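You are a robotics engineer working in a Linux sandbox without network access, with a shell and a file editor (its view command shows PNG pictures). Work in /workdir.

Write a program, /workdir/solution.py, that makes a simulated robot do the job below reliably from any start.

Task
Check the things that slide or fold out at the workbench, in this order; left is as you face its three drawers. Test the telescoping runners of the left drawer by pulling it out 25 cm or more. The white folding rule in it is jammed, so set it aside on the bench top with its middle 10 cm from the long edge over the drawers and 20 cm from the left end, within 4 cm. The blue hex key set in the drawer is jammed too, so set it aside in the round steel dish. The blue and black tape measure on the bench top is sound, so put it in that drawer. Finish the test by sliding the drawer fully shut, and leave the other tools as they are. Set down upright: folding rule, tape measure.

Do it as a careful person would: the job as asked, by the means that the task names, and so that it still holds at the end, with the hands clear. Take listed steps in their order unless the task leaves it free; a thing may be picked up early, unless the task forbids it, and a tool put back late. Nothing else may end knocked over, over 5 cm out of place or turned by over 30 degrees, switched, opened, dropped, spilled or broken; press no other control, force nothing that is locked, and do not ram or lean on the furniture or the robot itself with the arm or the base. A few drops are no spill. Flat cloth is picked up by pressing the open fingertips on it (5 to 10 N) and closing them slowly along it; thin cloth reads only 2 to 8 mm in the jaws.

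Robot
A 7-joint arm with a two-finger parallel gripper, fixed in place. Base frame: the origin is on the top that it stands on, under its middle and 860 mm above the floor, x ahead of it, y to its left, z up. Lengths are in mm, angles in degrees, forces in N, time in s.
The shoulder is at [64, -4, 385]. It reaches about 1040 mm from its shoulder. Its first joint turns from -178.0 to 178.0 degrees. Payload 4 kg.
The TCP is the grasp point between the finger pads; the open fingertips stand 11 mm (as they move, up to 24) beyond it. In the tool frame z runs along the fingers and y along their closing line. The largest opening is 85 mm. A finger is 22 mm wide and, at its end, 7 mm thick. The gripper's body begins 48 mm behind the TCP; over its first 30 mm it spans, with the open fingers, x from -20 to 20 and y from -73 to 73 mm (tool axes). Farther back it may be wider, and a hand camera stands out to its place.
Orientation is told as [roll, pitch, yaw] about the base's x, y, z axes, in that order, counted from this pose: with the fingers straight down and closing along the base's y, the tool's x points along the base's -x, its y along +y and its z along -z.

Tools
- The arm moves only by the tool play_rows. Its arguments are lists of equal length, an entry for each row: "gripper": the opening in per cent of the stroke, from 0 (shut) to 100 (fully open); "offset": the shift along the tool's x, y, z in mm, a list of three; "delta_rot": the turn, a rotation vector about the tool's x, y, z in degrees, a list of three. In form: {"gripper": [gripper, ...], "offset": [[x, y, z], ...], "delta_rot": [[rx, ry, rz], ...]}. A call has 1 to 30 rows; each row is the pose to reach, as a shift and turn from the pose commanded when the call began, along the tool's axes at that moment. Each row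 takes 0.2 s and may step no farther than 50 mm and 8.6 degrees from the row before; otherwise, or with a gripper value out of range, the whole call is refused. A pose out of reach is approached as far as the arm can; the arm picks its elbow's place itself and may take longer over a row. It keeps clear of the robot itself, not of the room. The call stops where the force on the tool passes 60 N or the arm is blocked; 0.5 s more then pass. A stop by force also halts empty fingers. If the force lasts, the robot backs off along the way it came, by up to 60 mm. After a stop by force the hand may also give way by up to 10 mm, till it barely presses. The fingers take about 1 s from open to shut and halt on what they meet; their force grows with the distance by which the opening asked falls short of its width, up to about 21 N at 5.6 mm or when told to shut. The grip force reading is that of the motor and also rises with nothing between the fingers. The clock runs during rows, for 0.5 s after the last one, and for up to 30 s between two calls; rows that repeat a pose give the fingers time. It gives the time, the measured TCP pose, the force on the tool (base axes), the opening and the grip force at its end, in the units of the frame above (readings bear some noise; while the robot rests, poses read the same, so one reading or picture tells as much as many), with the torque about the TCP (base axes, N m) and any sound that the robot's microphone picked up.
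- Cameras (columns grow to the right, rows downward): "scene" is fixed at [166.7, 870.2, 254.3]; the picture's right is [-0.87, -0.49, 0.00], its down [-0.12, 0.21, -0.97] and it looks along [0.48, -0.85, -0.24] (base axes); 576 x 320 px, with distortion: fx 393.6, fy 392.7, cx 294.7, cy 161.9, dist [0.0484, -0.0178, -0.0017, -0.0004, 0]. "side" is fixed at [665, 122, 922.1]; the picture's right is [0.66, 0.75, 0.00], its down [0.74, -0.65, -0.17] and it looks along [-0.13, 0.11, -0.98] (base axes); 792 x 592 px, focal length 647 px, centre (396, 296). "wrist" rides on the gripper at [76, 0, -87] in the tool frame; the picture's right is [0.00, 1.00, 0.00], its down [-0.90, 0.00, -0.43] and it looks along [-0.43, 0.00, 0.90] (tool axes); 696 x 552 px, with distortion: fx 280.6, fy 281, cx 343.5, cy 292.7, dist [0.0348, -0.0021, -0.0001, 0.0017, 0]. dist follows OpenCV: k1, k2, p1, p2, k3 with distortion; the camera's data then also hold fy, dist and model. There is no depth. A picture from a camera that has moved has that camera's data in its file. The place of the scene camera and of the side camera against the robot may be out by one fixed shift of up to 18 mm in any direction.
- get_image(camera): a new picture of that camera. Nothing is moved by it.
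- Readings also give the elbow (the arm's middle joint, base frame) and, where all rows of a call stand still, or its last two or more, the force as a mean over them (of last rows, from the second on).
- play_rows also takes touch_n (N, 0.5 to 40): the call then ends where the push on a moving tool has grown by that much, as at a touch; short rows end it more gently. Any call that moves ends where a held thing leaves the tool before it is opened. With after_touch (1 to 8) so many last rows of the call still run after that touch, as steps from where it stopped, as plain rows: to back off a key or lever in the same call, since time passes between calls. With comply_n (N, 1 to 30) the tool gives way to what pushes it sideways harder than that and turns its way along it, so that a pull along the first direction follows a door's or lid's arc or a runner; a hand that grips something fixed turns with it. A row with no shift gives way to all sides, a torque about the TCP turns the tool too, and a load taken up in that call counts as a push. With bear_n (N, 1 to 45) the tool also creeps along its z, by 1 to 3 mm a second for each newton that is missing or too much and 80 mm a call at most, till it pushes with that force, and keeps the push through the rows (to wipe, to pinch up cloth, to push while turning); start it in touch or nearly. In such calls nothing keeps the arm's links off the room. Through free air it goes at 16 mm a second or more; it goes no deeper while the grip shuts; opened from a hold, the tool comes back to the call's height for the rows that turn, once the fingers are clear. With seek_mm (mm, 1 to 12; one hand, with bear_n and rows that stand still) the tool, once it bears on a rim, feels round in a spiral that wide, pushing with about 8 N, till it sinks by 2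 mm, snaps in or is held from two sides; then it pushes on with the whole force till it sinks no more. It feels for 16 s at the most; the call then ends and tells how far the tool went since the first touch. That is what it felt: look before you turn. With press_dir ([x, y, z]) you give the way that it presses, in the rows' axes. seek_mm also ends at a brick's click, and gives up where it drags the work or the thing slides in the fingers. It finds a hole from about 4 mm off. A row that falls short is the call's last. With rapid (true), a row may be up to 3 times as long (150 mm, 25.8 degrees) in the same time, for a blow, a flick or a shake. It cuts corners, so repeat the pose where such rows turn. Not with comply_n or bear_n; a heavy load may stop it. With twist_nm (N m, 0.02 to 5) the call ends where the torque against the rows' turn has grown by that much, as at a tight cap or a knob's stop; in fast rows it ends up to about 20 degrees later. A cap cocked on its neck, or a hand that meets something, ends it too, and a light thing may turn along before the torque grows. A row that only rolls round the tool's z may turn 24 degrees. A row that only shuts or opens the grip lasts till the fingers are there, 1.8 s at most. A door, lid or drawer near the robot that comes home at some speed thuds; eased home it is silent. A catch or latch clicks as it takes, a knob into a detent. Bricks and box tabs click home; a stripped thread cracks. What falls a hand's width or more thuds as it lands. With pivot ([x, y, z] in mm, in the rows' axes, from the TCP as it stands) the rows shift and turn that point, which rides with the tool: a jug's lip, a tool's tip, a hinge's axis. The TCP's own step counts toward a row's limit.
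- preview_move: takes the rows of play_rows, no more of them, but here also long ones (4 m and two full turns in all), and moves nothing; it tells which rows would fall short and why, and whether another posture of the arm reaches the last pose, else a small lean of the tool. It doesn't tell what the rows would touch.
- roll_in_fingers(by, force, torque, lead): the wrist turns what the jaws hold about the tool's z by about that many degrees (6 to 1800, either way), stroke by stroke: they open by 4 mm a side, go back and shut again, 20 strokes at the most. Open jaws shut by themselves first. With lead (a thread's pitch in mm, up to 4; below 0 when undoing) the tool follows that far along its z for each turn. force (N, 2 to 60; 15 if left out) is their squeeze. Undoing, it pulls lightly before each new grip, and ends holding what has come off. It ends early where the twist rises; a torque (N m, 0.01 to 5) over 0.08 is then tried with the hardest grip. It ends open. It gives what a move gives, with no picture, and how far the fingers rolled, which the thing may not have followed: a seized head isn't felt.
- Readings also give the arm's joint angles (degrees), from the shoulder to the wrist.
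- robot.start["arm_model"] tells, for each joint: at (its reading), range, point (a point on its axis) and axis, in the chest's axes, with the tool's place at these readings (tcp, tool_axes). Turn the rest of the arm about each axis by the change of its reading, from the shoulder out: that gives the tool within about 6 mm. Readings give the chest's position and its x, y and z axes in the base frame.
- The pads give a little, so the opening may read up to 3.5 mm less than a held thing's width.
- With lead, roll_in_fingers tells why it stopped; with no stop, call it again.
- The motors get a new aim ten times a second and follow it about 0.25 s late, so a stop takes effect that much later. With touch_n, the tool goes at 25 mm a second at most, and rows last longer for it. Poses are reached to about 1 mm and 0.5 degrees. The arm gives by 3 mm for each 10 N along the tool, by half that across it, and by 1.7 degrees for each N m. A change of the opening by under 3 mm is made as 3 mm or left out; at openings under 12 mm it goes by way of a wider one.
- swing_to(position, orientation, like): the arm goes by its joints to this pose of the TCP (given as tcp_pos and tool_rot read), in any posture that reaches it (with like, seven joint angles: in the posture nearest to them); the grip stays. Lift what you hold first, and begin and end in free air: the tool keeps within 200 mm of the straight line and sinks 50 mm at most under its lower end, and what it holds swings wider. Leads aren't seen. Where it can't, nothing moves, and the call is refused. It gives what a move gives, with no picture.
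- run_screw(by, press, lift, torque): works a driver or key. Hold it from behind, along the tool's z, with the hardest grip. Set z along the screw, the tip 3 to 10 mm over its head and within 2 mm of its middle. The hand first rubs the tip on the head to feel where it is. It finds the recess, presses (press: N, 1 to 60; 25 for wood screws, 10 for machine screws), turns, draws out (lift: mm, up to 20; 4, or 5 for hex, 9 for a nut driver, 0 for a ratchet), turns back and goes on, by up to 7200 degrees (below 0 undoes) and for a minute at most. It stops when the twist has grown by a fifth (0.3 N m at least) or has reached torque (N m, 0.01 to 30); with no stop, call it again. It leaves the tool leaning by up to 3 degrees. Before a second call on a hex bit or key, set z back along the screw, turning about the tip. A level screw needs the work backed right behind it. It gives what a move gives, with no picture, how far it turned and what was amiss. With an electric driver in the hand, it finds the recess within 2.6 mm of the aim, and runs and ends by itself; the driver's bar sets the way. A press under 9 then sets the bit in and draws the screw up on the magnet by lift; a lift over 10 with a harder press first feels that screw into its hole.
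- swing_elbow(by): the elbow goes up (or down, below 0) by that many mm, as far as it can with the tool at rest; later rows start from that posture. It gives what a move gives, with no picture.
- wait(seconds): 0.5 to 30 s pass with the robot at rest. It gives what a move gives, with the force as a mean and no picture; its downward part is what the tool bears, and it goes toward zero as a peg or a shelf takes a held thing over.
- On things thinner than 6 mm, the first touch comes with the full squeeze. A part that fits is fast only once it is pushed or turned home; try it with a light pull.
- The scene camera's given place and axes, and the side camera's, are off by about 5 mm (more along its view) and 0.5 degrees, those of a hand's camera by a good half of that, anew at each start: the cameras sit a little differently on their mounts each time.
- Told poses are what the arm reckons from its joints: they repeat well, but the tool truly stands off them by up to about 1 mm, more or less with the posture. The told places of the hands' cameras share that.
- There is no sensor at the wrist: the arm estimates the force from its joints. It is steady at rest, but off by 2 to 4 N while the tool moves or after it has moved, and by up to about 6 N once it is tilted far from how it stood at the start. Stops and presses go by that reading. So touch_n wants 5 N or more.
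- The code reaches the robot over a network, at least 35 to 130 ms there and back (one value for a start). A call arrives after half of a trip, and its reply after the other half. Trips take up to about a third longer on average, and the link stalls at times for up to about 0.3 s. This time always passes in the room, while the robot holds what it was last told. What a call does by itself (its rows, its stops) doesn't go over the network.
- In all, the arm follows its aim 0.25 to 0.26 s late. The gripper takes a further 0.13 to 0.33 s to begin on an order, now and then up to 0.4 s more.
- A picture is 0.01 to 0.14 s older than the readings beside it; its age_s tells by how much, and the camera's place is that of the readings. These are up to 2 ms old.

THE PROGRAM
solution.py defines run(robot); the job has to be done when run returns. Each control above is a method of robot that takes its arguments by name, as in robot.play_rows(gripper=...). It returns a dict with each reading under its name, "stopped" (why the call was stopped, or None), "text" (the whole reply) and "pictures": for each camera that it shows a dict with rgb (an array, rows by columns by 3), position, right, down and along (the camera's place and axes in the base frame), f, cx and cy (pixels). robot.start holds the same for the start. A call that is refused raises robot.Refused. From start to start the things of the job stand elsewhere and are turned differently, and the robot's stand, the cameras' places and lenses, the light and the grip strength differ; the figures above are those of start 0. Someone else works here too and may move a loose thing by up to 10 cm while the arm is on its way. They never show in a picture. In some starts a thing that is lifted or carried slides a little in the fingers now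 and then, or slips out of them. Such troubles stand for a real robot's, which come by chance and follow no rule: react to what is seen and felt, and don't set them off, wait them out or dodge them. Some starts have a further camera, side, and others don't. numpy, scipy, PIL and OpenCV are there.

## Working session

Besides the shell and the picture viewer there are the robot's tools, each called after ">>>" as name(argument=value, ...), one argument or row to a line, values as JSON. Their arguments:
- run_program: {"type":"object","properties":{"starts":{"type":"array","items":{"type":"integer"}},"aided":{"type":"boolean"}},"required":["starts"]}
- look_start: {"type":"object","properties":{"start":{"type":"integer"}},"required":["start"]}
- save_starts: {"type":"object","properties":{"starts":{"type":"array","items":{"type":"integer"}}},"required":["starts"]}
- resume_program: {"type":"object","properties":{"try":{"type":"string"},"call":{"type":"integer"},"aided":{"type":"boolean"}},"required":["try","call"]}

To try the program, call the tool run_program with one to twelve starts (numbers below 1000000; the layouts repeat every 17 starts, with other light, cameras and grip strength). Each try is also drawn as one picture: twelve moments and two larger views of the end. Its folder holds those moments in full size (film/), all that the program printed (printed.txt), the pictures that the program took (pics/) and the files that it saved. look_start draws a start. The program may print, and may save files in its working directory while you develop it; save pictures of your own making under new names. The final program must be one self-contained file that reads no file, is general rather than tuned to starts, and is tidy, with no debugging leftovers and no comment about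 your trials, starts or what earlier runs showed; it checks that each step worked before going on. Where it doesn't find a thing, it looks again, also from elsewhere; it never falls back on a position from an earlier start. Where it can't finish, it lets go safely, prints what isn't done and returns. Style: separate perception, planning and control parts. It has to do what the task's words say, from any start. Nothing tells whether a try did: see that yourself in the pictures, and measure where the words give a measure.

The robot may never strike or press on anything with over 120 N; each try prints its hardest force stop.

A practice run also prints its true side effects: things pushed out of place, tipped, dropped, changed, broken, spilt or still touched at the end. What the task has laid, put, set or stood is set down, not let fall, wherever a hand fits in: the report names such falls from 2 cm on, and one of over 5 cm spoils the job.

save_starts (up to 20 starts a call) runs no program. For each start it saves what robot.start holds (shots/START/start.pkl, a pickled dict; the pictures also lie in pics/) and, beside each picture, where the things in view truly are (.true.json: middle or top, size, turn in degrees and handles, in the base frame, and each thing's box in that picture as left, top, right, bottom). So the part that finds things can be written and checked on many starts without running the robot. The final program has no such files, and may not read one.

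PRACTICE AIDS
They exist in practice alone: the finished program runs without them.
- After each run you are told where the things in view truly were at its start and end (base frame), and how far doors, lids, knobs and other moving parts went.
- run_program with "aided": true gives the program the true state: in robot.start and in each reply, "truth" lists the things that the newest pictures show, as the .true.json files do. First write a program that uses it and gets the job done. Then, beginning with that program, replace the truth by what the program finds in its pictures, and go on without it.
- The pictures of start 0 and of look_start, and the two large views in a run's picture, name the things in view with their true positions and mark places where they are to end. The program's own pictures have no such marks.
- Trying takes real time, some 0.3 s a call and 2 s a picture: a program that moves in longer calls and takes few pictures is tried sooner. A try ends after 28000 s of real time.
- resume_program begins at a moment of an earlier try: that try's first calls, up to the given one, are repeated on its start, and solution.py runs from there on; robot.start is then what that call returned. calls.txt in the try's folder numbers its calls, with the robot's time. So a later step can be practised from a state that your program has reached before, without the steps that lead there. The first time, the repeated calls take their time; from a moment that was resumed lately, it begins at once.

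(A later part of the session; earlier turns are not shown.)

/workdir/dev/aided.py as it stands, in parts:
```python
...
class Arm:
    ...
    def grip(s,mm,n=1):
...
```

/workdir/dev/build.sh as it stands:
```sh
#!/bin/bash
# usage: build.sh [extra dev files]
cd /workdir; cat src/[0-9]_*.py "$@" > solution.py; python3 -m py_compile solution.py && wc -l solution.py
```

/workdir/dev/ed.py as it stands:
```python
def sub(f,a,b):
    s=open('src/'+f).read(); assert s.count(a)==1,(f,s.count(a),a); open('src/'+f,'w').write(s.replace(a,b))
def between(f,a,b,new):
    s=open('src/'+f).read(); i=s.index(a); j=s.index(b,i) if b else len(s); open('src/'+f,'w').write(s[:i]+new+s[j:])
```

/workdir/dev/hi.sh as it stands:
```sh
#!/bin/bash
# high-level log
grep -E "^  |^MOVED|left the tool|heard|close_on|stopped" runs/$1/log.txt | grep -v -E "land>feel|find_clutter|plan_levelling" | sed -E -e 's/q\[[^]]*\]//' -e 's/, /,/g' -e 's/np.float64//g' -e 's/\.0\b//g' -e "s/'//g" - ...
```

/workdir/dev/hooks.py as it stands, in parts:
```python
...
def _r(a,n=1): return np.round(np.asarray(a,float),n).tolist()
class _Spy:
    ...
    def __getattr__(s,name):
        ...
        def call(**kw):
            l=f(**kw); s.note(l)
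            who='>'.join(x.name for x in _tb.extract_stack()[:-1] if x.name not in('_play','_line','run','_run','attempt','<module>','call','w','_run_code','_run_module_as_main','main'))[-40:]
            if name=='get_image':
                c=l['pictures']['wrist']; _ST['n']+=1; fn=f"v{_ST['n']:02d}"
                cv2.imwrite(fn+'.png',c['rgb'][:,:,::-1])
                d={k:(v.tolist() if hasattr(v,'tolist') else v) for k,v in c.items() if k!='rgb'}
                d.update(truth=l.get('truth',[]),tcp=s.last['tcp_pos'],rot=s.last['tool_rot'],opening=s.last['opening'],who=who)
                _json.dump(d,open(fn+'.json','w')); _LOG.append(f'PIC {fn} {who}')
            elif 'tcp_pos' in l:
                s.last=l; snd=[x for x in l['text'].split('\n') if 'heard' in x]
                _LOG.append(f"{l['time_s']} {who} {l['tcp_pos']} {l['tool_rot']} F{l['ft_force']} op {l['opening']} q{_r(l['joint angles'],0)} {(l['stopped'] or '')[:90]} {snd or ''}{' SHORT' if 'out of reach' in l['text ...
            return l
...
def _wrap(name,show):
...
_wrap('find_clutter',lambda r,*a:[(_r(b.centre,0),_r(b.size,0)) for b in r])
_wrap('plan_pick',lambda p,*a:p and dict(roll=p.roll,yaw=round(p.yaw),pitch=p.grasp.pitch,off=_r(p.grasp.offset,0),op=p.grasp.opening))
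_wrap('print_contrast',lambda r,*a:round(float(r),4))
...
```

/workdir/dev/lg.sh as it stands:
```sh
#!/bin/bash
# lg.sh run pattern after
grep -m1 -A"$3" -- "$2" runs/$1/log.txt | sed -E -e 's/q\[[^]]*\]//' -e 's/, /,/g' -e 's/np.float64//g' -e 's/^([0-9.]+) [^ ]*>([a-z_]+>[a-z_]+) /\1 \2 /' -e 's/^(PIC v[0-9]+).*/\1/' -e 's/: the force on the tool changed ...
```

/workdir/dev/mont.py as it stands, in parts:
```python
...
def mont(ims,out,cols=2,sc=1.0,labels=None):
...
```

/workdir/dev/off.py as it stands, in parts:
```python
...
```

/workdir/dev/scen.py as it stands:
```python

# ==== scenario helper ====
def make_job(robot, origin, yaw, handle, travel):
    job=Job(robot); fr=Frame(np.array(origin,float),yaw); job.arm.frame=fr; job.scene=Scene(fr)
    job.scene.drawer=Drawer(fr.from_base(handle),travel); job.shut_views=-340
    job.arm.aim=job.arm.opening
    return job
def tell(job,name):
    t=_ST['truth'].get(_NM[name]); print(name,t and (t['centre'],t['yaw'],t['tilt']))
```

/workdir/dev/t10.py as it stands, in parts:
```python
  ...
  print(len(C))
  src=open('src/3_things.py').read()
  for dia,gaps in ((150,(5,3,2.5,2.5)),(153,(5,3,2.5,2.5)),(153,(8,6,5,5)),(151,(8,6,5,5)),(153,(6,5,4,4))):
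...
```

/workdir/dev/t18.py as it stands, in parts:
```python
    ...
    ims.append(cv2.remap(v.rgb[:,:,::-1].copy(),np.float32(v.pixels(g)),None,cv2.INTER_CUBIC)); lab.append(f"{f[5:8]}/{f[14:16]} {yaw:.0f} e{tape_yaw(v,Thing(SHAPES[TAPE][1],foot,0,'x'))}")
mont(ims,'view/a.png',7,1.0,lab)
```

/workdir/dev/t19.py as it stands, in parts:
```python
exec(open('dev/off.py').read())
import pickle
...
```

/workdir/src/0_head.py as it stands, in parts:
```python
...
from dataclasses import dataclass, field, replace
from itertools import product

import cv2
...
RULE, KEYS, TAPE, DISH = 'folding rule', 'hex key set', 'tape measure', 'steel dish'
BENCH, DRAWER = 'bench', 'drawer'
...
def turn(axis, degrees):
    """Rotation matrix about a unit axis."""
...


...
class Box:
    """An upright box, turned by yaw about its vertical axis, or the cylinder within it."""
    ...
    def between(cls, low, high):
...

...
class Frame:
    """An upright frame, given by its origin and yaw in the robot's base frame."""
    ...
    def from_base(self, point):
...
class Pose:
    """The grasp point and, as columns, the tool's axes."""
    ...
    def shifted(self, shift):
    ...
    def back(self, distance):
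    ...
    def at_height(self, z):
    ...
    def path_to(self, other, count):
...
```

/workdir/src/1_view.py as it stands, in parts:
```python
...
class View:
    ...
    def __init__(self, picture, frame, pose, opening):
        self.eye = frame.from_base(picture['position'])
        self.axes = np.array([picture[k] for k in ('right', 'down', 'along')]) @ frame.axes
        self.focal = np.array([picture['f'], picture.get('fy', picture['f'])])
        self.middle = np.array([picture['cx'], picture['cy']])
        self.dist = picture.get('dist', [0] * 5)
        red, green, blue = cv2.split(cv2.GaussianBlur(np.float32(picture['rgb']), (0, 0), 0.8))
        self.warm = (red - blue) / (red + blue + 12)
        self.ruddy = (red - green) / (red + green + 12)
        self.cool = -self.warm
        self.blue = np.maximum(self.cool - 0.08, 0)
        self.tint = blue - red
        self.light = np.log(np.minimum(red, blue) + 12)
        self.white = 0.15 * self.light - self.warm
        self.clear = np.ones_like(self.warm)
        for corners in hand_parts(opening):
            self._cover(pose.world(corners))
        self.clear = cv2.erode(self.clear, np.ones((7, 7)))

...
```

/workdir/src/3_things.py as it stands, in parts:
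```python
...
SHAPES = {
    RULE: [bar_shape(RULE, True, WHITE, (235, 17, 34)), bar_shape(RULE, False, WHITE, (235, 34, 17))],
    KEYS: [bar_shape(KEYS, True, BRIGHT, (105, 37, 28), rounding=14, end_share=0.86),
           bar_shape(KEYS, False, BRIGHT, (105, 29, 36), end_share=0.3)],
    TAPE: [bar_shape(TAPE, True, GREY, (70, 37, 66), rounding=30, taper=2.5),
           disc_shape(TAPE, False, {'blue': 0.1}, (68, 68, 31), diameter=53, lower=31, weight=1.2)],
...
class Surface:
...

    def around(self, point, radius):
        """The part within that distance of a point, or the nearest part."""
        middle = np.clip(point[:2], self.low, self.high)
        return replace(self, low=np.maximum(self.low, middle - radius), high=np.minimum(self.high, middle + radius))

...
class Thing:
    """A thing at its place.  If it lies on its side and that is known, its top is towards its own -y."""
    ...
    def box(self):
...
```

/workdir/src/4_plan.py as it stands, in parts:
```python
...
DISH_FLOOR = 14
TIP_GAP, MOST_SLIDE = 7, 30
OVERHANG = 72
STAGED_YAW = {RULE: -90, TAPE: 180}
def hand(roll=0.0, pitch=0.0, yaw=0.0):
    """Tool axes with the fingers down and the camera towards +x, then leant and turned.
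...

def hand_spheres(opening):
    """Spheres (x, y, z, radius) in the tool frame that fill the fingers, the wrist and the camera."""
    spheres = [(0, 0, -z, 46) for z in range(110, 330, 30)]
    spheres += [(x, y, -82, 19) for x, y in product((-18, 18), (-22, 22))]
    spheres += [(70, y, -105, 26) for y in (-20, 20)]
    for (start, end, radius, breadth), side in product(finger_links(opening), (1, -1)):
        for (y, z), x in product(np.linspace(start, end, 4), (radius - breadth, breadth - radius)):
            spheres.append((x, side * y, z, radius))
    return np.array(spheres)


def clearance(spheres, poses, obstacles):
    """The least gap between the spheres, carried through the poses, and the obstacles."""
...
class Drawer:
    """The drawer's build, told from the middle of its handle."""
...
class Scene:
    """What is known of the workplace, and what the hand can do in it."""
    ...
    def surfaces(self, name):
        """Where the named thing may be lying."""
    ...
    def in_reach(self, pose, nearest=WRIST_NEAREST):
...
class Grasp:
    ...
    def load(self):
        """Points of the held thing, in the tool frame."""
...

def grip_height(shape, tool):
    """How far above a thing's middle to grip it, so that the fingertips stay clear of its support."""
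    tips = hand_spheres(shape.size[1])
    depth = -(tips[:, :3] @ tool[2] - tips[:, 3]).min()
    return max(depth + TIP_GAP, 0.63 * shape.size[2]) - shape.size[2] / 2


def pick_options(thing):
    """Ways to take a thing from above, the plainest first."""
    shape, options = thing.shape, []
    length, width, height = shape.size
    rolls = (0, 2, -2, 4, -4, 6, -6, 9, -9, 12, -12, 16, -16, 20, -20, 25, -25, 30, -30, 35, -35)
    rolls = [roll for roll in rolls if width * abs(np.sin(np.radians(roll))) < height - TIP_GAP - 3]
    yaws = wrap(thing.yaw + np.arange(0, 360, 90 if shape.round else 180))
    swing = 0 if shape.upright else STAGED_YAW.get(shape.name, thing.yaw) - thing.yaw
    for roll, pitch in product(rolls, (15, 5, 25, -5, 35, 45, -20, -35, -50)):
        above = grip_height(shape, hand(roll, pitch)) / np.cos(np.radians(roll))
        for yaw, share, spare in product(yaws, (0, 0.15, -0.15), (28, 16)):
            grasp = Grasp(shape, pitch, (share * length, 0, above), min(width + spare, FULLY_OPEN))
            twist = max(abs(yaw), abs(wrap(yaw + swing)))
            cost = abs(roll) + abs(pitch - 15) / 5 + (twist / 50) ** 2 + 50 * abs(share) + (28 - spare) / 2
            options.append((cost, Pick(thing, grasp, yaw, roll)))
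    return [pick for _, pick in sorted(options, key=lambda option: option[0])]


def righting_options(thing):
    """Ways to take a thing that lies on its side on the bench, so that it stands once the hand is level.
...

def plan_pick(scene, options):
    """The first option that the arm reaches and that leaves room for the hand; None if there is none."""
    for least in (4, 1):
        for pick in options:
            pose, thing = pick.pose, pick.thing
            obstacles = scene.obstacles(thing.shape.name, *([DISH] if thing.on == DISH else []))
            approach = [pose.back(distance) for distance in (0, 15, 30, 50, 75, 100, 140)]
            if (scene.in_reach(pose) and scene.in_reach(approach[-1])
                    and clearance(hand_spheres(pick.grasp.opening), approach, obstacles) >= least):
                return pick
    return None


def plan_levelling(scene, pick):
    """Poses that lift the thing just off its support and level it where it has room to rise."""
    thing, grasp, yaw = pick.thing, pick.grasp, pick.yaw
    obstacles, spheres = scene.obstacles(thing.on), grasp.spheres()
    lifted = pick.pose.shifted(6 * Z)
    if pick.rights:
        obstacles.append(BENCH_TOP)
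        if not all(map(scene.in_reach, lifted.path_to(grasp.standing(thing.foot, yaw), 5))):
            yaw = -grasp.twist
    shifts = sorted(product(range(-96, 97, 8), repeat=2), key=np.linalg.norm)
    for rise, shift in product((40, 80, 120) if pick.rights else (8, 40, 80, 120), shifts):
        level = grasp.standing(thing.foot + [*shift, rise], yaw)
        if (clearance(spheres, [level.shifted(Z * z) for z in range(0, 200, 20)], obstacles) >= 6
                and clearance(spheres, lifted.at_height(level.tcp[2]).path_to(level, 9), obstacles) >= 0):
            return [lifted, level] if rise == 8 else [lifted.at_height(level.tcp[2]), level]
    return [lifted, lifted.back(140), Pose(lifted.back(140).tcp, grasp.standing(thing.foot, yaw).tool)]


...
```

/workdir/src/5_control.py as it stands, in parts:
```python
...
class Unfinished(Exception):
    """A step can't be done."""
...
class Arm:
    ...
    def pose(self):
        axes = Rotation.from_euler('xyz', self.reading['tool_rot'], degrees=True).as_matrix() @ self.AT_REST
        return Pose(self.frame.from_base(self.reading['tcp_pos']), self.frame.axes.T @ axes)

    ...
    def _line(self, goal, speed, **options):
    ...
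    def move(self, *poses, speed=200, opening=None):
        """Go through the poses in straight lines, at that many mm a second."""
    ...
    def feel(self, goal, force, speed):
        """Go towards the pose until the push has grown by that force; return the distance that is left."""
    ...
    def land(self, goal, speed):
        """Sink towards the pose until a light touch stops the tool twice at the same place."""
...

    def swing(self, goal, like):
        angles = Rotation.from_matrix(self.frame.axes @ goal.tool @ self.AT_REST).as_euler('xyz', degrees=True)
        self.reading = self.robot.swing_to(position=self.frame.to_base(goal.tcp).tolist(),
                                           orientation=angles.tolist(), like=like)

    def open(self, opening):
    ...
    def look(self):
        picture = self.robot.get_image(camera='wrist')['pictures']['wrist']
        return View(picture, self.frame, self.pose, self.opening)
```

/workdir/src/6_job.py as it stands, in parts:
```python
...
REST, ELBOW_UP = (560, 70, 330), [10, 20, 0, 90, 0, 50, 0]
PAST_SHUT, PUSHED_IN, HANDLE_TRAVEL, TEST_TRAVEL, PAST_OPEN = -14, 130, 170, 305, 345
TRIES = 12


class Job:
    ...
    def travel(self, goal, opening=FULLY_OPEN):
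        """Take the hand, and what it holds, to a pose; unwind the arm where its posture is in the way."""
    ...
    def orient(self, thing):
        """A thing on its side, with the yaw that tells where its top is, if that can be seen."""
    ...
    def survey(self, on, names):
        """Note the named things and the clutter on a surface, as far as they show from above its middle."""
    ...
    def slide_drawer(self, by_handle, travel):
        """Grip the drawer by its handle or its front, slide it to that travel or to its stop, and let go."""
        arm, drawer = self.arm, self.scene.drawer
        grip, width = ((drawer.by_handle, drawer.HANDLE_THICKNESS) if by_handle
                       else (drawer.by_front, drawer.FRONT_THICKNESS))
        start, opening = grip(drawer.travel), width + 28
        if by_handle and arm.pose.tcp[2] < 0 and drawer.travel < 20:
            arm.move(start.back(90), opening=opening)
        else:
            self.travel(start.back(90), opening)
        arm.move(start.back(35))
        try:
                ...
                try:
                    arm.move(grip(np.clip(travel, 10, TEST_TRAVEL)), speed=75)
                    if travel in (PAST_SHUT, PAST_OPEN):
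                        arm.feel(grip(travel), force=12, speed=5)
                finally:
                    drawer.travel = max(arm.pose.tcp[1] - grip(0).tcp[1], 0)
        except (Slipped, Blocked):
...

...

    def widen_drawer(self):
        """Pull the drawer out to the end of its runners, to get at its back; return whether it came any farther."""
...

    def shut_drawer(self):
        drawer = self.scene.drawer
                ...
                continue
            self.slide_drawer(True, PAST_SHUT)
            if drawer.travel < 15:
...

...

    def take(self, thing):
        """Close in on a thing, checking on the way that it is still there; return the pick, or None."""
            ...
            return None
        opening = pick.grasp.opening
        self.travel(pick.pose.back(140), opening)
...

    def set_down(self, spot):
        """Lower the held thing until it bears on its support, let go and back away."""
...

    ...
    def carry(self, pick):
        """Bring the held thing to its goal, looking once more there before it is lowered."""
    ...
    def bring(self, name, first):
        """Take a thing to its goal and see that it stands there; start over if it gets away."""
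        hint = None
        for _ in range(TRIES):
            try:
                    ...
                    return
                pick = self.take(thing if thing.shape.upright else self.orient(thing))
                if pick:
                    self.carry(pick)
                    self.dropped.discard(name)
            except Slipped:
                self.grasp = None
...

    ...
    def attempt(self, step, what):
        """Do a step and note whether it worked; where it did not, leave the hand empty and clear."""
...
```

```bash
cd /workdir; python3 - <<'E'
import re,glob,json
rows=[]
for f in sorted(glob.glob('runs/0*/log.txt')):
    L=open(f).read().split('\n'); s=int(f.split('start')[1].split('/')[0])%17; hx={2:580,14:580,16:580,3:680}.get(s,630)
    hz=next((eval(l.split('find_handle ')[1].split(' [0')[0].split(' [1')[0]) for l in L if 'find_handle [' in l),None)
    for l in L:
        m=re.match(r'[\d.]+ \S*take>feel (\[.*?\]) (\[.*?\]) F(\[.*?\]) op ([\d.]+) q(\[.*?\])(.*)',l)
        if m and hz:
            p,r,F=eval(m[1]),eval(m[2]),eval(m[3])
            if p[2]<-100 and abs(p[0]-hx+130)<12 and abs(r[1]-15)<2 and abs(r[0])<2:
                rows.append((round(p[0]-hx+203,1),p[2],round(p[2]-(hz[2]-52+31),1),F,hx,eval(m[5])[5],'STOP' if 'stopped' in m[6] else '',f[5:16])); break
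for r in sorted(rows): print(*r)
E
```

```text
69.5 -125.6 3.3 [0.7, -1.1, 1.8] 630 5.0 STOP 009_start23
70.3 -126.1 4.5 [0.1, -2.5, 2.0] 580 3.0 STOP 027_start36
70.4 -126.1 1.5 [-0.8, 0.5, 4.3] 580 -3.0  027_start48
71.3 -125.9 4.4 [0.9, 1.5, 1.0] 630 5.0 STOP 027_start35
71.7 -125.9 1.4 [0.1, -3.3, 4.1] 630 3.0  018_start32
71.7 -125.8 5.1 [-0.2, -0.1, 1.8] 630 6.0 STOP 027_start34
72.0 -126.0 3.2 [-1.0, 0.5, 6.0] 630 3.0  009_start26
72.6 -125.8 1.7 [-1.9, 0.6, 5.1] 580 -4.0  009_start31
72.7 -123.9 1.1 [1.5, -1.2, 0.1] 630 -28.0  018_start25
73.0 -128.2 0.4 [-2.0, -0.5, -0.9] 680 12.0  027_start37
73.3 -126.6 0.8 [0.4, -2.8, -0.6] 630 3.0  009_start27
73.5 -129.2 1.2 [-0.6, -0.1, 0.2] 630 -5.0  018_start28
74.0 -129.5 0.1 [-0.4, -0.4, -0.2] 680 17.0  027_start54
74.1 -125.0 -0.2 [-0.2, -1.1, 1.1] 630 5.0  009_start25
74.6 -129.7 0.6 [-2.7, -2.1, 1.1] 630 4.0  009_start28
74.8 -128.6 0.6 [3.3, -0.2, -0.4] 630 5.0  009_start30
75.1 -127.1 0.1 [0.9, 1.0, 0.7] 580 -4.0  018_start31
75.2 -127.2 0.7 [0.7, 0.6, -0.6] 630 5.0  009_start29
76.9 -129.2 0.1 [-1.7, 2.1, 1.4] 630 -6.0  018_start22
77.1 -127.1 0.5 [0.2, -1.3, -0.6] 630 5.0  009_start21
77.2 -128.7 -0.1 [0.6, -1.1, -2.0] 630 4.0  018_start21
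77.4 -131.8 0.1 [-1.1, 1.3, 1.2] 680 11.0  008_start20
77.5 -126.0 0.0 [-0.8, 0.6, 0.3] 630 5.0  009_start24
78.3 -128.1 0.7 [-0.8, 0.0, 0.9] 630 4.0  009_start22
```

```bash
cd /workdir; cat > dev/t20.py <<'E'
exec(open('dev/off.py').read())
import pickle
ims=[]
for s in (0,5):
    st=pickle.load(open(f'shots/{s}/start.pkl','rb')); c=st['pictures']['scene']
    eye=np.array(c['position']); A=np.array([c[k] for k in('right','down','along')]); tcp=np.array(st['tcp_pos'])
    w=(tcp-eye); w[2]=0; w/=np.linalg.norm(w); u=np.cross(w,Z)
    g=tcp+np.arange(-130,130,.5)[None,:,None]*u+np.arange(260,-30,-.5)[:,None,None]*Z
    p,_=cv2.projectPoints(((g-eye)@A.T).reshape(-1,3),np.zeros(3),np.zeros(3),np.array([[c['f'],0,c['cx']],[0,c.get('fy',c['f']),c['cy']],[0,0,1]]),np.array(c.get('dist',[0.]*5),float))
    im=cv2.remap(c['rgb'][:,:,::-1].copy(),np.float32(p.reshape(*g.shape[:2],2)),None,cv2.INTER_CUBIC)
    for z in range(0,260,50): cv2.line(im,(0,int((260-z)*2)),(30,int((260-z)*2)),(0,255,255),1); cv2.putText(im,str(z),(32,int((260-z)*2)+4),0,.4,(0,255,255))
    for x in (-50,0,50): cv2.line(im,(260+2*x,0),(260+2*x,580),(0,0,255),1)
    ims.append(im); print(u.round(2),st['tool_rot'])
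mont(ims,'view/a.png',2,1.0)
E
python3 dev/t20.py
```

```text
[-0.95 -0.32  0.  ] [-0.1, 0.1, 0.0]
[-0.67 -0.75  0.  ] [0.0, 0.0, 0.1]
```

View /workdir/view/a.png

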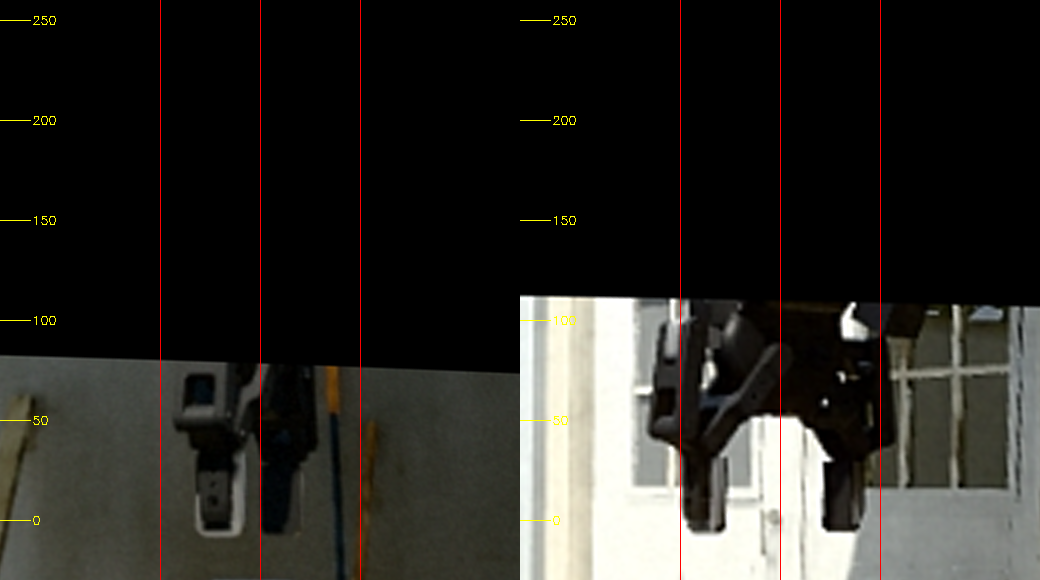

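```bash
cd /workdir; ls runs/027_start36/film | head -30; python3 - <<'E'
import cv2,glob
for f in sorted(glob.glob('runs/027_start36/film/*.png'))[:3]: print(f,cv2.imread(f).shape)
E
python3 dev/mont.py view/a.png 3 0.7 $(ls runs/027_start36/film/*.png | sed -n '3,8p')
```

```text
00_0s.png
01_45s.png
02_68s.png
03_105s.png
04_135s.png
05_199s.png
06_250s.png
07_341s.png
08_423s.png
09_586s.png
10_686s.png
11_781s.png
runs/027_start36/film/00_0s.png (400, 640, 3)
runs/027_start36/film/01_45s.png (400, 640, 3)
runs/027_start36/film/02_68s.png (400, 640, 3)
```

View /workdir/view/a.png

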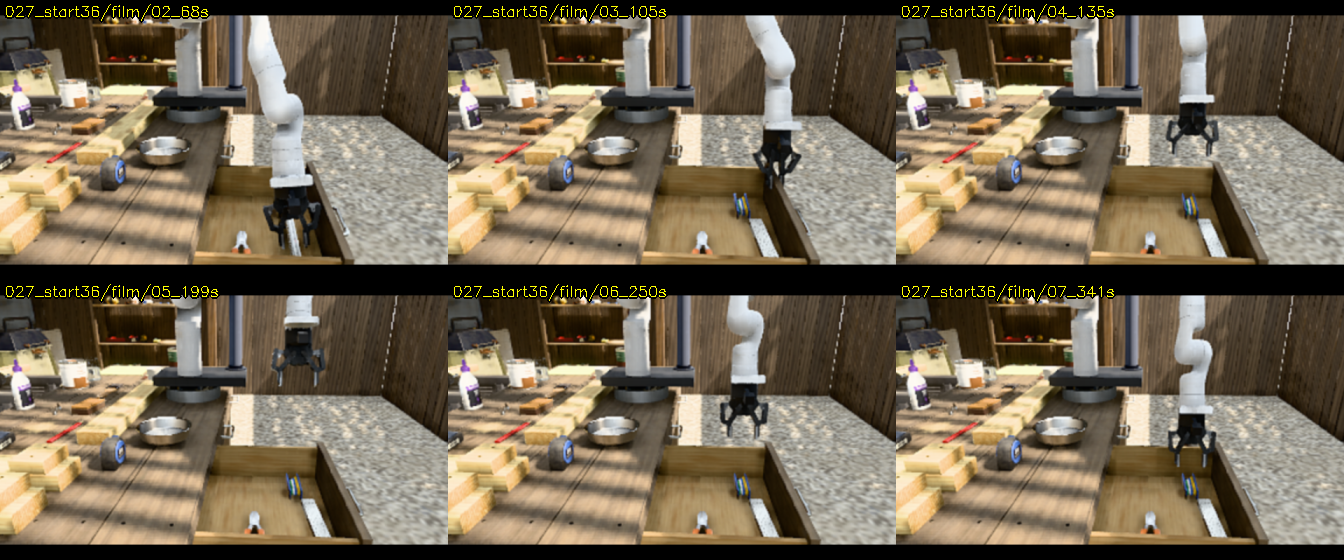

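```bash
cd /workdir; cat > /tmp/e.py <<'E'
import sys; sys.path.insert(0,'dev')
from ed import *
sub('4_plan.py','''    spheres += [(70, y, -105, 26) for y in (-20, 20)]
''','''    spheres += [(*turn(Z, angle) @ [41, 0, -97], 10) for angle in range(0, 360, 30)]
    spheres += [(x, side * y, z, 26) for x, y, z in ((70, 20, -105), (45, 30, -150)) for side in (1, -1)]
''')
between('4_plan.py',"def plan_pick(scene, options):","def plan_levelling(",'''def plan_pick(scene, options, gap=4):
    """The first option that the arm reaches and that leaves the hand that gap; None if there is none."""
    for pick in options:
        pose, thing = pick.pose, pick.thing
        obstacles = scene.obstacles(thing.shape.name, *([DISH] if thing.on == DISH else []))
        approach = [pose.back(distance) for distance in (0, 15, 30, 50, 75, 100, 140)]
        if (scene.in_reach(pose) and scene.in_reach(approach[-1])
                and clearance(hand_spheres(pick.grasp.opening), approach, obstacles) >= gap):
            return pick
    return None


def plan_drag(scene, thing):
    """Where to press the shut fingertips on a hemmed-in thing and how to draw it into the open; None if no way."""
    obstacles, spheres = scene.obstacles(thing.shape.name, thing.on), hand_spheres(0)
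    points, surface = thing.box.points((9, 2, 2)), scene.surfaces(thing.shape.name)[thing.on]

    def gap(shift):
        return min(box.distance(points + shift).min() for box in obstacles)

    tools = [hand(0, pitch, yaw) for pitch, yaw in product((15, 0, -15, 30, -30, -50), (0, -90, 90))]
    tools += [hand(roll, 15) for roll in (15, -15, 30, -30)]
    presses = [Pose(thing.foot + Z * thing.shape.size[2] - lowest_point(spheres, tool), tool) for tool in tools]
    presses = [press for press in presses if scene.in_reach(press)]
    for distance, heading in product((40, 60, 85), (270, 90, 0, 180, 225, 315, 45, 135)):
        shift = distance * turn(Z, heading) @ X
        moved = replace(thing, foot=thing.foot + shift)
        if (surface.holds(moved.foot) and gap(shift) > 5 and gap(shift / 2) > min(gap(0), 3) - 1
                and plan_pick(scene, pick_options(moved)[:120])):
            for press in presses:
                way = [*press.back(120).path_to(press, 7), *press.path_to(press.shifted(shift), 4)]
                if clearance(spheres, way, obstacles) > 3:
                    return press, shift
    return None


''')
between('4_plan.py',"def grip_height(shape, tool):","def pick_options(",'''def lowest_point(spheres, tool):
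    """The middle of the lowest part of the hand, told from the grasp point."""
    bottoms = spheres[:, :3] @ tool.T - spheres[:, 3:] * Z
    return bottoms[bottoms[:, 2] < bottoms[:, 2].min() + 0.5].mean(axis=0)


def grip_height(shape, tool):
    """How far above a thing's middle to grip it, so that the fingertips stay clear of its support."""
    depth = -lowest_point(hand_spheres(shape.size[1]), tool)[2]
    return max(depth + TIP_GAP, 0.63 * shape.size[2]) - shape.size[2] / 2


''')
sub('4_plan.py',"def hand_spheres(opening):","@cache\ndef hand_spheres(opening):")
sub('0_head.py',"from itertools import product\n","from functools import cache\nfrom itertools import product\n")
sub('3_things.py','''    def around(self, point, radius):''','''    def holds(self, point):
        return np.all((self.low < point[:2]) & (point[:2] < self.high))

    def around(self, point, radius):''')
sub('5_control.py','''    def swing(self, goal, like):''','''    def rub(self, shift, force):
        """Shift the tool while it presses down with that force."""
        pose = self.pose
        self._line(pose.shifted(shift), 40, bear_n=force, press_dir=(-pose.tool[2]).tolist())

    def swing(self, goal, like):''')
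sub('6_job.py','''    def set_down(self, spot):''','''    def drag(self, thing):
        """Draw a thing into the open with the fingertips on its top; return whether there was a way to."""
        arm, plan = self.arm, plan_drag(self.scene, thing)
        if plan:
            press, shift = plan
            self.travel(press.back(120), opening=0)
            arm.move(press.back(15), speed=80)
            arm.land(press.back(-8), speed=14)
            arm.rub(shift, force=DRAG_N)
            arm.move(arm.pose.back(100), speed=80)
        return plan is not None

    def set_down(self, spot):''')
sub('6_job.py',"TRIES = 12\n","TRIES = 12\nDRAG_N = 6\n")
E
python3 /tmp/e.py; dev/build.sh;  cat > dev/t16.py <<'E'
import sys; sys.path.insert(0,'.')
from solution import *
import time
for hx in (580,630,680):
  fr=Frame(np.array([hx+340.,140,0]),0); sc=Scene(fr); sc.drawer=Drawer(fr.from_base([hx,167,-108]),298)
  sc.clutter[DRAWER]=[Box(np.array([-250,85.,-149]),np.array([174,58,20.]))]
  def f(name,k,x,y,yaw):
    th=Thing(SHAPES[name][k],fr.from_base([hx+x,y,-160]),yaw,DRAWER); t=time.time(); p=plan_pick(sc,pick_options(th)); t1=time.time(); d=plan_drag(sc,th)
    print(hx,name[:4],k,x,y,p and (p.roll,p.grasp.pitch,round(p.yaw),p.grasp.opening),d and (d[0].tool[:,2].round(2),d[0].tool[:,0].round(1),d[1].round()),f'{t1-t:.1f} {time.time()-t1:.1f}')
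  f(RULE,0,62,345,0); f(KEYS,0,-130,335,0); f(KEYS,0,-57,381,3); f(KEYS,0,-148,388,0); f(KEYS,1,-122,394,0); f(RULE,1,56,388,2); f(RULE,0,80,398,0)
  if hx==630: f(KEYS,0,-182,300,90); f(TAPE,1,-165,372,20); f(TAPE,1,165,120,20); f(TAPE,1,-44,116,-35)
E
python3 dev/t16.py; grep -E " (19[0-9]|20[0-9]|21[0-9])\.[0-9] s" runs/027_start35/calls.txt | tr '\n' ';'
```

```text
1345 solution.py
580 fold 0 62 345 (-6, 15, 0, np.float64(45.0)) (array([ 0.26,  0.  , -0.97]), array([1. , 0. , 0.3]), array([ -0., -40.,   0.])) 0.0 0.0
580 hex  0 -130 335 (-2, 5, 0, np.float64(65.0)) (array([ 0.26,  0.  , -0.97]), array([1. , 0. , 0.3]), array([ -0., -40.,   0.])) 0.0 0.0
580 hex  0 -57 381 None (array([ 0.  ,  0.26, -0.97]), array([0. , 1. , 0.3]), array([ -0., -40.,   0.])) 0.7 0.0
580 hex  0 -148 388 None None 0.7 0.2
580 hex  1 -122 394 None None 0.9 0.5
580 fold 1 56 388 None (array([ 0.  ,  0.5 , -0.87]), array([0. , 0.9, 0.5]), array([ -0., -40.,   0.])) 0.4 0.0
580 fold 0 80 398 None None 0.6 0.4
630 fold 0 62 345 (-6, 15, 0, np.float64(45.0)) (array([ 0.26,  0.  , -0.97]), array([1. , 0. , 0.3]), array([ -0., -40.,   0.])) 0.0 0.0
630 hex  0 -130 335 (-2, 5, 0, np.float64(65.0)) (array([ 0.26,  0.  , -0.97]), array([1. , 0. , 0.3]), array([ -0., -40.,   0.])) 0.0 0.0
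630 hex  0 -57 381 None (array([ 0.  ,  0.26, -0.97]), array([0. , 1. , 0.3]), array([ -0., -40.,   0.])) 0.7 0.0
630 hex  0 -148 388 None None 0.6 0.2
630 hex  1 -122 394 None None 0.8 0.3
630 fold 1 56 388 None (array([ 0.  ,  0.5 , -0.87]), array([0. , 0.9, 0.5]), array([ -0., -40.,   0.])) 0.2 0.0
630 fold 0 80 398 None None 0.5 0.2
630 hex  0 -182 300 None (array([-0.26,  0.  , -0.97]), array([ 1. ,  0. , -0.3]), array([40.,  0.,  0.])) 1.0 0.1
630 tape 1 -165 372 None None 1.2 0.1
630 tape 1 165 120 None None 0.6 0.2
630 tape 1 -44 116 None (array([-0.  , -0.77, -0.64]), array([ 0. ,  0.6, -0.8]), array([ 0., 60.,  0.])) 1.1 0.4
680 fold 0 62 345 (-6, 15, 0, np.float64(45.0)) (array([ 0.26,  0.25, -0.93]), array([ 1. , -0.1,  0.2]), array([ -0., -40.,   0.])) 0.0 0.0
680 hex  0 -130 335 (-2, 5, 0, np.float64(65.0)) (array([ 0.26,  0.  , -0.97]), array([1. , 0. , 0.3]), array([ -0., -40.,   0.])) 0.0 0.0
680 hex  0 -57 381 None (array([ 0.  ,  0.26, -0.97]), array([0. , 1. , 0.3]), array([ -0., -40.,   0.])) 0.5 0.0
680 hex  0 -148 388 None None 0.6 0.2
680 hex  1 -122 394 None None 0.7 0.4
680 fold 1 56 388 None (array([ 0.26,  0.48, -0.84]), array([ 1. , -0.1,  0.2]), array([ -0., -40.,   0.])) 0.2 0.0
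680 fold 0 80 398 None None 0.4 0.2
128 192.6 s play_rows;129 194.2 s play_rows;130 196.0 s play_rows;131 197.8 s play_rows;132 199.7 s play_rows;133 202.3 s play_rows;134 203.6 s play_rows;135 203.6 s get_image;136 206.9 s play_rows;137 208.3 s play_rows;138 208.4 s get_image;139 210.6 s play_rows;140 210.7 s get_image;141 213.4 s play_rows;142 214.6 s play_rows;143 215.8 s play_rows;144 216.8 s play_rows;145 218.9 s play_rows;
```

```bash
cd /workdir; cat > /tmp/e.py <<'E'
import sys; sys.path.insert(0,'dev')
from ed import *
between('4_plan.py',"def plan_drag(scene, thing):","def plan_levelling(",'''def press_options(thing):
    """Poses that set the shut fingertips on a thing's top, the plainest first."""
    for lean, share, heading, yaw in product((15, 28, 40, 52), (0, 0.2, -0.2), range(0, 360, 45), (0, -45, 45, -90, 90)):
        tool = turn(turn(Z, heading) @ Y, -lean) @ hand(yaw=yaw)
        top = thing.foot + turn(Z, thing.yaw) @ ([share, 0, 1] * thing.shape.size)
        yield Pose(top - lowest_point(hand_spheres(0), tool), tool)


def plan_drag(scene, thing):
    """Where to press on a hemmed-in thing, and the shift that draws it into the open; None if there is no way."""
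    obstacles, spheres = scene.obstacles(thing.shape.name, thing.on), hand_spheres(0)
    points, surface = thing.box.points((9, 2, 2)), scene.surfaces(thing.shape.name)[thing.on]
    presses = [press for press in press_options(thing) if scene.in_reach(press)
               and clearance(spheres, press.back(120).path_to(press, 7), obstacles) > 4]

    def gap(shift):
        return min(box.distance(points + shift).min() for box in obstacles)

    for distance, heading in product((45, 65, 90), (270, 90, 0, 180, 225, 315, 45, 135)):
        shift = distance * turn(Z, heading) @ X
        moved = replace(thing, foot=thing.foot + shift)
        if (surface.holds(moved.foot) and gap(shift) > 4 and gap(shift / 2) > min(gap(0), 3) - 1
                and plan_pick(scene, pick_options(moved)[:300])):
            for press in presses:
                if clearance(spheres, press.path_to(press.shifted(shift), 4), obstacles) > 4:
                    return press, shift
    return None


''')
E
python3 /tmp/e.py; dev/build.sh; python3 dev/t16.py | grep -v -E "fold 0 62|hex  0 -130" | sed -e 's/array//g' -e 's/  */ /g'
```

```text
1350 solution.py
580 hex 0 -57 381 None (([ 0.18, 0.18, -0.97]), ([ 0. , -1. , -0.2]), ([ -0., -45., 0.])) 0.6 0.2
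580 hex 0 -148 388 None (([ 0. , 0.47, -0.88]), ([ 1., -0., 0.]), ([ 32., -32., 0.])) 0.6 0.5
580 hex 1 -122 394 None (([ 0. , 0.64, -0.77]), ([ 1., -0., 0.]), ([ -0., -45., 0.])) 0.7 0.3
580 fold 1 56 388 None (([ 0.33, 0.33, -0.88]), ([ 0.1, -0.9, -0.3]), ([ -0., -45., 0.])) 0.2 0.2
580 fold 0 80 398 None None 0.5 0.5
630 hex 0 -57 381 None (([ 0.18, 0.18, -0.97]), ([ 0. , -1. , -0.2]), ([ -0., -45., 0.])) 0.5 0.2
630 hex 0 -148 388 None (([ 0. , 0.47, -0.88]), ([ 1., -0., 0.]), ([ 32., -32., 0.])) 0.6 0.4
630 hex 1 -122 394 None (([ 0. , 0.64, -0.77]), ([ 1., -0., 0.]), ([ -0., -45., 0.])) 0.7 0.3
630 fold 1 56 388 None (([ 0.33, 0.33, -0.88]), ([ 0.1, -0.9, -0.3]), ([ -0., -45., 0.])) 0.2 0.1
630 fold 0 80 398 None None 0.5 0.4
630 hex 0 -182 300 None (([-0.33, 0.33, -0.88]), ([0.7, 0.7, 0. ]), ([45., 0., 0.])) 1.0 0.3
630 tape 1 -165 372 None (([-0.18, 0.18, -0.97]), ([0.7, 0.7, 0. ]), ([ 32., -32., 0.])) 1.2 0.3
630 tape 1 165 120 None None 0.6 0.5
630 tape 1 -44 116 None (([-0. , -0.64, -0.77]), ([ 0. , 0.8, -0.6]), ([ 0., 65., 0.])) 1.1 1.1
680 hex 0 -57 381 None (([ 0.18, 0.18, -0.97]), ([ 0. , -1. , -0.2]), ([ -0., -45., 0.])) 0.5 0.2
680 hex 0 -148 388 None (([ 0. , 0.47, -0.88]), ([ 1., -0., 0.]), ([ 32., -32., 0.])) 0.6 0.4
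680 hex 1 -122 394 None (([ 0. , 0.64, -0.77]), ([ 1., -0., 0.]), ([ -0., -45., 0.])) 0.7 0.2
680 fold 1 56 388 None (([ 0.33, 0.33, -0.88]), ([ 0.1, -0.9, -0.3]), ([ -0., -45., 0.])) 0.2 0.1
680 fold 0 80 398 None None 0.4 0.4
```

```bash
cd /workdir; cat > /tmp/e.py <<'E'
import sys; sys.path.insert(0,'dev')
from ed import *
sub('4_plan.py','''    presses = [press for press in press_options(thing) if scene.in_reach(press)
               and clearance(spheres, press.back(120).path_to(press, 7), obstacles) > 4]
''','''    room = {press: min(clearance(spheres, press.back(120).path_to(press, 7), obstacles), 5)
            for press in press_options(thing) if scene.in_reach(press)}
    presses = sorted((press for press in room if room[press] > -2), key=room.get, reverse=True)
''')
sub('4_plan.py',"plan_pick(scene, pick_options(moved)[:300])):","plan_pick(scene, pick_options(moved)[:300], WIDE_GAP)):")
sub('4_plan.py',"press.path_to(press.shifted(shift), 4), obstacles) > 4:","press.path_to(press.shifted(shift), 4), obstacles) > room[press] - 1:")
sub('4_plan.py',"def plan_pick(scene, options, gap=4):","def plan_pick(scene, options, gap=PLAIN_GAP):")
sub('4_plan.py',"TIP_GAP, MOST_SLIDE = 7, 30\n","TIGHT_GAP, PLAIN_GAP, WIDE_GAP = 1, 4, 8\nTIP_GAP, MOST_SLIDE = 7, 30\n")
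between('6_job.py',"    def take(self, thing):","        opening = pick.grasp.opening",'''    def choose_pick(self, thing, gap):
        """A way to take the thing that leaves the hand that gap; None if the thing was first drawn into the open."""
        options = righting_options(thing) + pick_options(thing)
        pick = plan_pick(self.scene, options, gap)
        if pick is None and not self.drag(thing):
            pick = plan_pick(self.scene, options, TIGHT_GAP)
            if pick is None:
                raise Unfinished(f'there is no room to grip the {thing.shape.name}')
        return pick

    def take(self, pick):
        """Close in on a thing, checking on the way that it is still there; return whether it is held."""
        arm, thing, name = self.arm, pick.thing, pick.thing.shape.name
''')
sub('6_job.py',"                return pick\n            arm.open(opening)\n        arm.move(arm.pose.back(100), speed=100)\n        return None","                return True\n            arm.open(opening)\n        arm.move(arm.pose.back(100), speed=100)\n        return False")
sub('6_job.py',"        hint = None\n","        hint, gap = None, PLAIN_GAP\n")
sub('6_job.py','''                pick = self.take(thing if thing.shape.upright else self.orient(thing))
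                if pick:
                    self.carry(pick)
                    self.dropped.discard(name)
''','''                pick = self.choose_pick(thing if thing.shape.upright else self.orient(thing), gap)
                if pick and self.take(pick):
                    self.carry(pick)
                    self.dropped.discard(name)
                elif pick:
                    gap = min(gap + 2, WIDE_GAP)
''')
between('6_job.py',"    def widen_drawer(self):","    def shut_drawer(self):","")
sub('6_job.py',"PAST_SHUT, PUSHED_IN, HANDLE_TRAVEL, TEST_TRAVEL, PAST_OPEN = -14, 130, 170, 305, 345","TEST_TRAVEL, HANDLE_TRAVEL, PUSHED_IN = 305, 170, 130")
sub('6_job.py','''                    arm.move(grip(np.clip(travel, 10, TEST_TRAVEL)), speed=75)
                    if travel in (PAST_SHUT, PAST_OPEN):
                        arm.feel(grip(travel), force=12, speed=5)
''','''                    arm.move(grip(max(travel, 10)), speed=75)
                    if travel == 0:
                        arm.feel(grip(-14), force=12, speed=5)
''')
sub('6_job.py',"slide it to that travel or to its stop, and let go.","slide it to that travel and let go.")
sub('6_job.py',"self.slide_drawer(True, PAST_SHUT)","self.slide_drawer(True, 0)")
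E
python3 /tmp/e.py; cat >> dev/hooks.py <<'E'
_wrap('plan_drag',lambda r,*a:r and (_r(r[0].tool[:,2],2),_r(r[0].tool[:,0],1),_r(r[1],0)))
E
sed -i "s/^_wrap('plan_pick',lambda p,\*a:p and dict(/_wrap('plan_pick',lambda p,*a:p and dict(gap=a[2:],/" dev/hooks.py
cat >> dev/scen.py <<'E'
def from_log(robot,origin,handle,travel):
    job=make_job(robot,origin,0.,handle,travel); job.arm.move(job.arm.pose.at_height(max(job.arm.pose.tcp[2],120)))
    job.survey(BENCH,(DISH,TAPE,RULE)); job.survey(DRAWER,[n for n in (RULE,KEYS,TAPE) if n not in job.scene.things]); return job
def drawer_now(): print('drawer',_ST['truth']['left bench drawer']['now'])
E
cat > dev/s4.py <<'E'
def _run(robot):
    job=from_log(robot,[973,141,0],[632,166,-109.5],299); drawer_now()
    job.attempt(job.put_keys_in_dish,'keys'); tell(job,KEYS); drawer_now(); print(job.undone)
E
grep -E "find_bench|find_handle" runs/027_start35/log.txt | grep "^  " | head -2; dev/build.sh dev/hooks.py dev/scen.py dev/s4.py
```

```text
  find_bench ([973.9, 142.0, 0.0], np.float64(0.4)) [0.2s]
  find_handle [634.0, 168.2, -109.3] [0.3s]
1427 solution.py
```

>>> resume_program(
  try="027_start35",
  call=130,
  aided=true,
)

```text
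start 35: the program ran to its end; ended at 282 s after 55 calls; force stops 0; side effects: none; picture: runs/028_start35/film.png
truly, at the start (base frame, mm): left bench drawer middle [630.0, -66.0, -130.0], slid to 0.0 (shut 0.0, open 330.0); steel parts dish middle [520.0, 0.0, 21.0], turned 180.0 degrees; tape measure middle [680.0, -80.0, 33.0], turned 180.0 degrees
truly, at the end (base frame, mm): left bench drawer middle [630.0, 232.0, -130.0], slid to 297.9 (shut 0.0, open 330.0); folding rule middle [773.0, 40.0, 17.0], turned -180.0 degrees; workbench top [170.0, -245.0, 0.0], turned 180.0 degrees; hex key set middle [518.0, 1.0, 28.0], turned 180.0 degrees; steel parts dish middle [520.0, 0.0, 21.0], turned 180.0 degrees; tape measure middle [680.0, -80.0, 33.0], turned 180.0 degrees; left drawer of the workbench top [630.0, 243.0, -161.0], turned 180.0 degrees; short perch rail middle [260.0, -185.0, 19.0], turned -179.0 degrees; marking pencil middle [481.0, -300.0, 4.0], turned 176.0 degrees; sanding block middle [270.0, -335.0, 15.0], turned 174.0 degrees; middle bench drawer middle [170.0, -66.0, -130.0], slid to 0.0 (shut 0.0, open 330.0); perch foot with nails middle [760.0, -280.0, 34.0], turned -90.0 degrees; drill chuck middle [519.0, -442.0, 165.0], turned to 0.0 degrees (shut 0.0, open 360.0)
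truly, parts that move: left bench drawer slides from 0 (shut) to 330 (open) mm: 0 at the start, 0 to 297.9 on the way, 297.9 at the end; drill chuck turns from 0 (shut) to 360 (open) degrees: 0 at the start, 0 to 0 on the way, 0 at the end; drill trigger slides from 0 (shut) to 8 (open) mm: -0 at the start, -0 to -0 on the way, -0 at the end; middle bench drawer slides from 0 (shut) to 330 (open) mm: 0 at the start, 0 to 0 on the way, 0 at the end; right nail slides from 0 (shut) to 24 (open) mm: 0 at the start, 0 to 0 on the way, 0 at the end; left nail slides from 0 (shut) to 24 (open) mm: 0 at the start, 0 to 0 on the way, 0 at the end
drawer 297.9
hex key set ([518.0, 1.0, 28.0], 180.0, 0)
drawer 297.9
{}
slips 0 pics 11 []
```

```bash
cd /workdir; dev/hi.sh 028_start35 6; dev/lg.sh 028_start35 plan_drag 10
```

```text
  hex key set on drawer up=True [582,380,-148] yaw 3 score 0.84 true ([573,378,-147],-177,0) ERR 9
  plan_pick None
  plan_drag ([0.18,0.18,-0.97],[0,-1,-0.2],[-0,-45,0])
  steel dish on bench up=True [524,1,21] yaw 0 score 0.94 true ([520,0,21],180,0) ERR 4
  hex key set on drawer up=True [578,339,-148] yaw 5 score 0.93 true ([573,337,-147],-173,0) ERR 6
  hex key set on drawer up=True [580,340,-148] yaw 4 score 0.84 true ([573,337,-147],-173,0) ERR 7
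  plan_pick {gap: (4,),roll: -2,yaw: 4,pitch: 15,off: [0,0,18],op: (65)}
  hex key set on drawer up=True [577,339,-148] yaw 8 score 0.88 true ([573,337,-147],-173,0) ERR 5
258.1 close_on>open [579.3,339.7,-129.1] [-2,15.3,-176.3] F[0.3,0.8,1.1] op 36   
  plan_goal ([-449,-140,14],0)
  steel dish on bench up=True [519,2,21] yaw 0 score 0.85 true ([520,0,21],180,0) ERR 2
  steel dish on bench up=True [524,0,21] yaw 0 score 0.97 true ([520,0,21],180,0) ERR 4
  hex key set on steel dish up=True [525,2,28] yaw 2 score 0.79 true ([518,1,28],180,0) ERR 7
  plan_drag ([0.18,0.18,-0.97],[0.0,-1.0,-0.2],[-0.0,-45.0,0.0]) [0.3s]
222.1 follow>move [518.2,382.2,7.9] [-0.3,25.3,-179.7] F[1.6,0.7,-1.4] op 85.3   
225.5 follow>move [559.2,361.1,7.8] [-10.7,-10.5,90.8] F[0.1,0.9,0.0] op 85.3   
226.8 follow>move [558.5,362.0,8.2] [-10.7,-10.5,90.8] F[-1.0,0.5,-0.8] op 13.6   
228.8 drag>move [578.9,380.4,-94.3] [-10.5,-10.4,91.3] F[1.1,-0.8,0.7] op 0.0   
231.0 land>feel [581.7,385.5,-107.4] [-10.6,-10.4,90.8] F[0.5,1.1,1.9] op 0.0  stopped in row 8 TOUCH
232.1 land>feel [581.7,384.2,-107.5] [-10.8,-10.9,90.8] F[-0.3,0.2,-0.7] op 0.0  stopped in row 3 TOUCH
233.9 drag>rub [583.1,343.2,-107.4] [-11.2,-10.9,91.1] F[0.4,0.6,3.9] op 0.0   
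235.9 drag>move [562.4,320.4,-16.0] [-10.9,-10.6,90.9] F[0.4,-0.2,0.1] op 0.0   
237.5 follow>move [561.6,320.2,149.9] [-10.9,-10.6,91.0] F[2.3,-0.3,-1.2] op 0.0   
240.9 follow>move [467.2,1.0,147.8] [-0.2,15.3,179.9] F[1.4,1.0,-0.7] op 0.0   
```

```bash
cd /workdir; cat > dev/at.sh <<'E'
#!/bin/bash
# call number right after the first log line that matches: at.sh run pattern
t=$(grep -A3 -m1 -- "$2" runs/$1/log.txt | grep -E -m1 "^[0-9]" | cut -d' ' -f1); grep " $t s" runs/$1/calls.txt | head -1
E
chmod +x dev/at.sh; dev/at.sh 027_start54 "INJECT fold"; dev/at.sh 027_start37 "INJECT hex"; dev/at.sh 027_start48 "INJECT tape"; dev/at.sh 027_start37 "INJECT tape"
cat > dev/s4.py <<'E'
def _run(robot):
    T={t['name']:t for t in robot.get_image(camera='scene')['truth']}; d=T['left bench drawer']; hx=d['centre'][0]
    job=from_log(robot,[hx+342,141,0],[hx+2,167,-108.5],d['now']); drawer_now(); job.dropped={n for n in (RULE,KEYS,TAPE) if n in _DROPPED}
    for n,step in ((RULE,job.set_rule_aside),(KEYS,job.put_keys_in_dish),(TAPE,job.put_tape_in_drawer)):
        if n in _DROPPED: job.attempt(step,n); tell(job,n)
    drawer_now(); print(job.undone)
E
sed -i "s/            if name=='get_image':/            if name=='get_image' and 'wrist' in l['pictures']:/" dev/hooks.py
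echo "_DROPPED=(RULE,)" > dev/cfg2.py;  dev/build.sh dev/hooks.py dev/scen.py dev/s4.py dev/cfg2.py
```

```text
53 84.3 s play_rows
102 156.3 s play_rows
197 296.9 s play_rows
160 246.4 s play_rows
1431 solution.py
```

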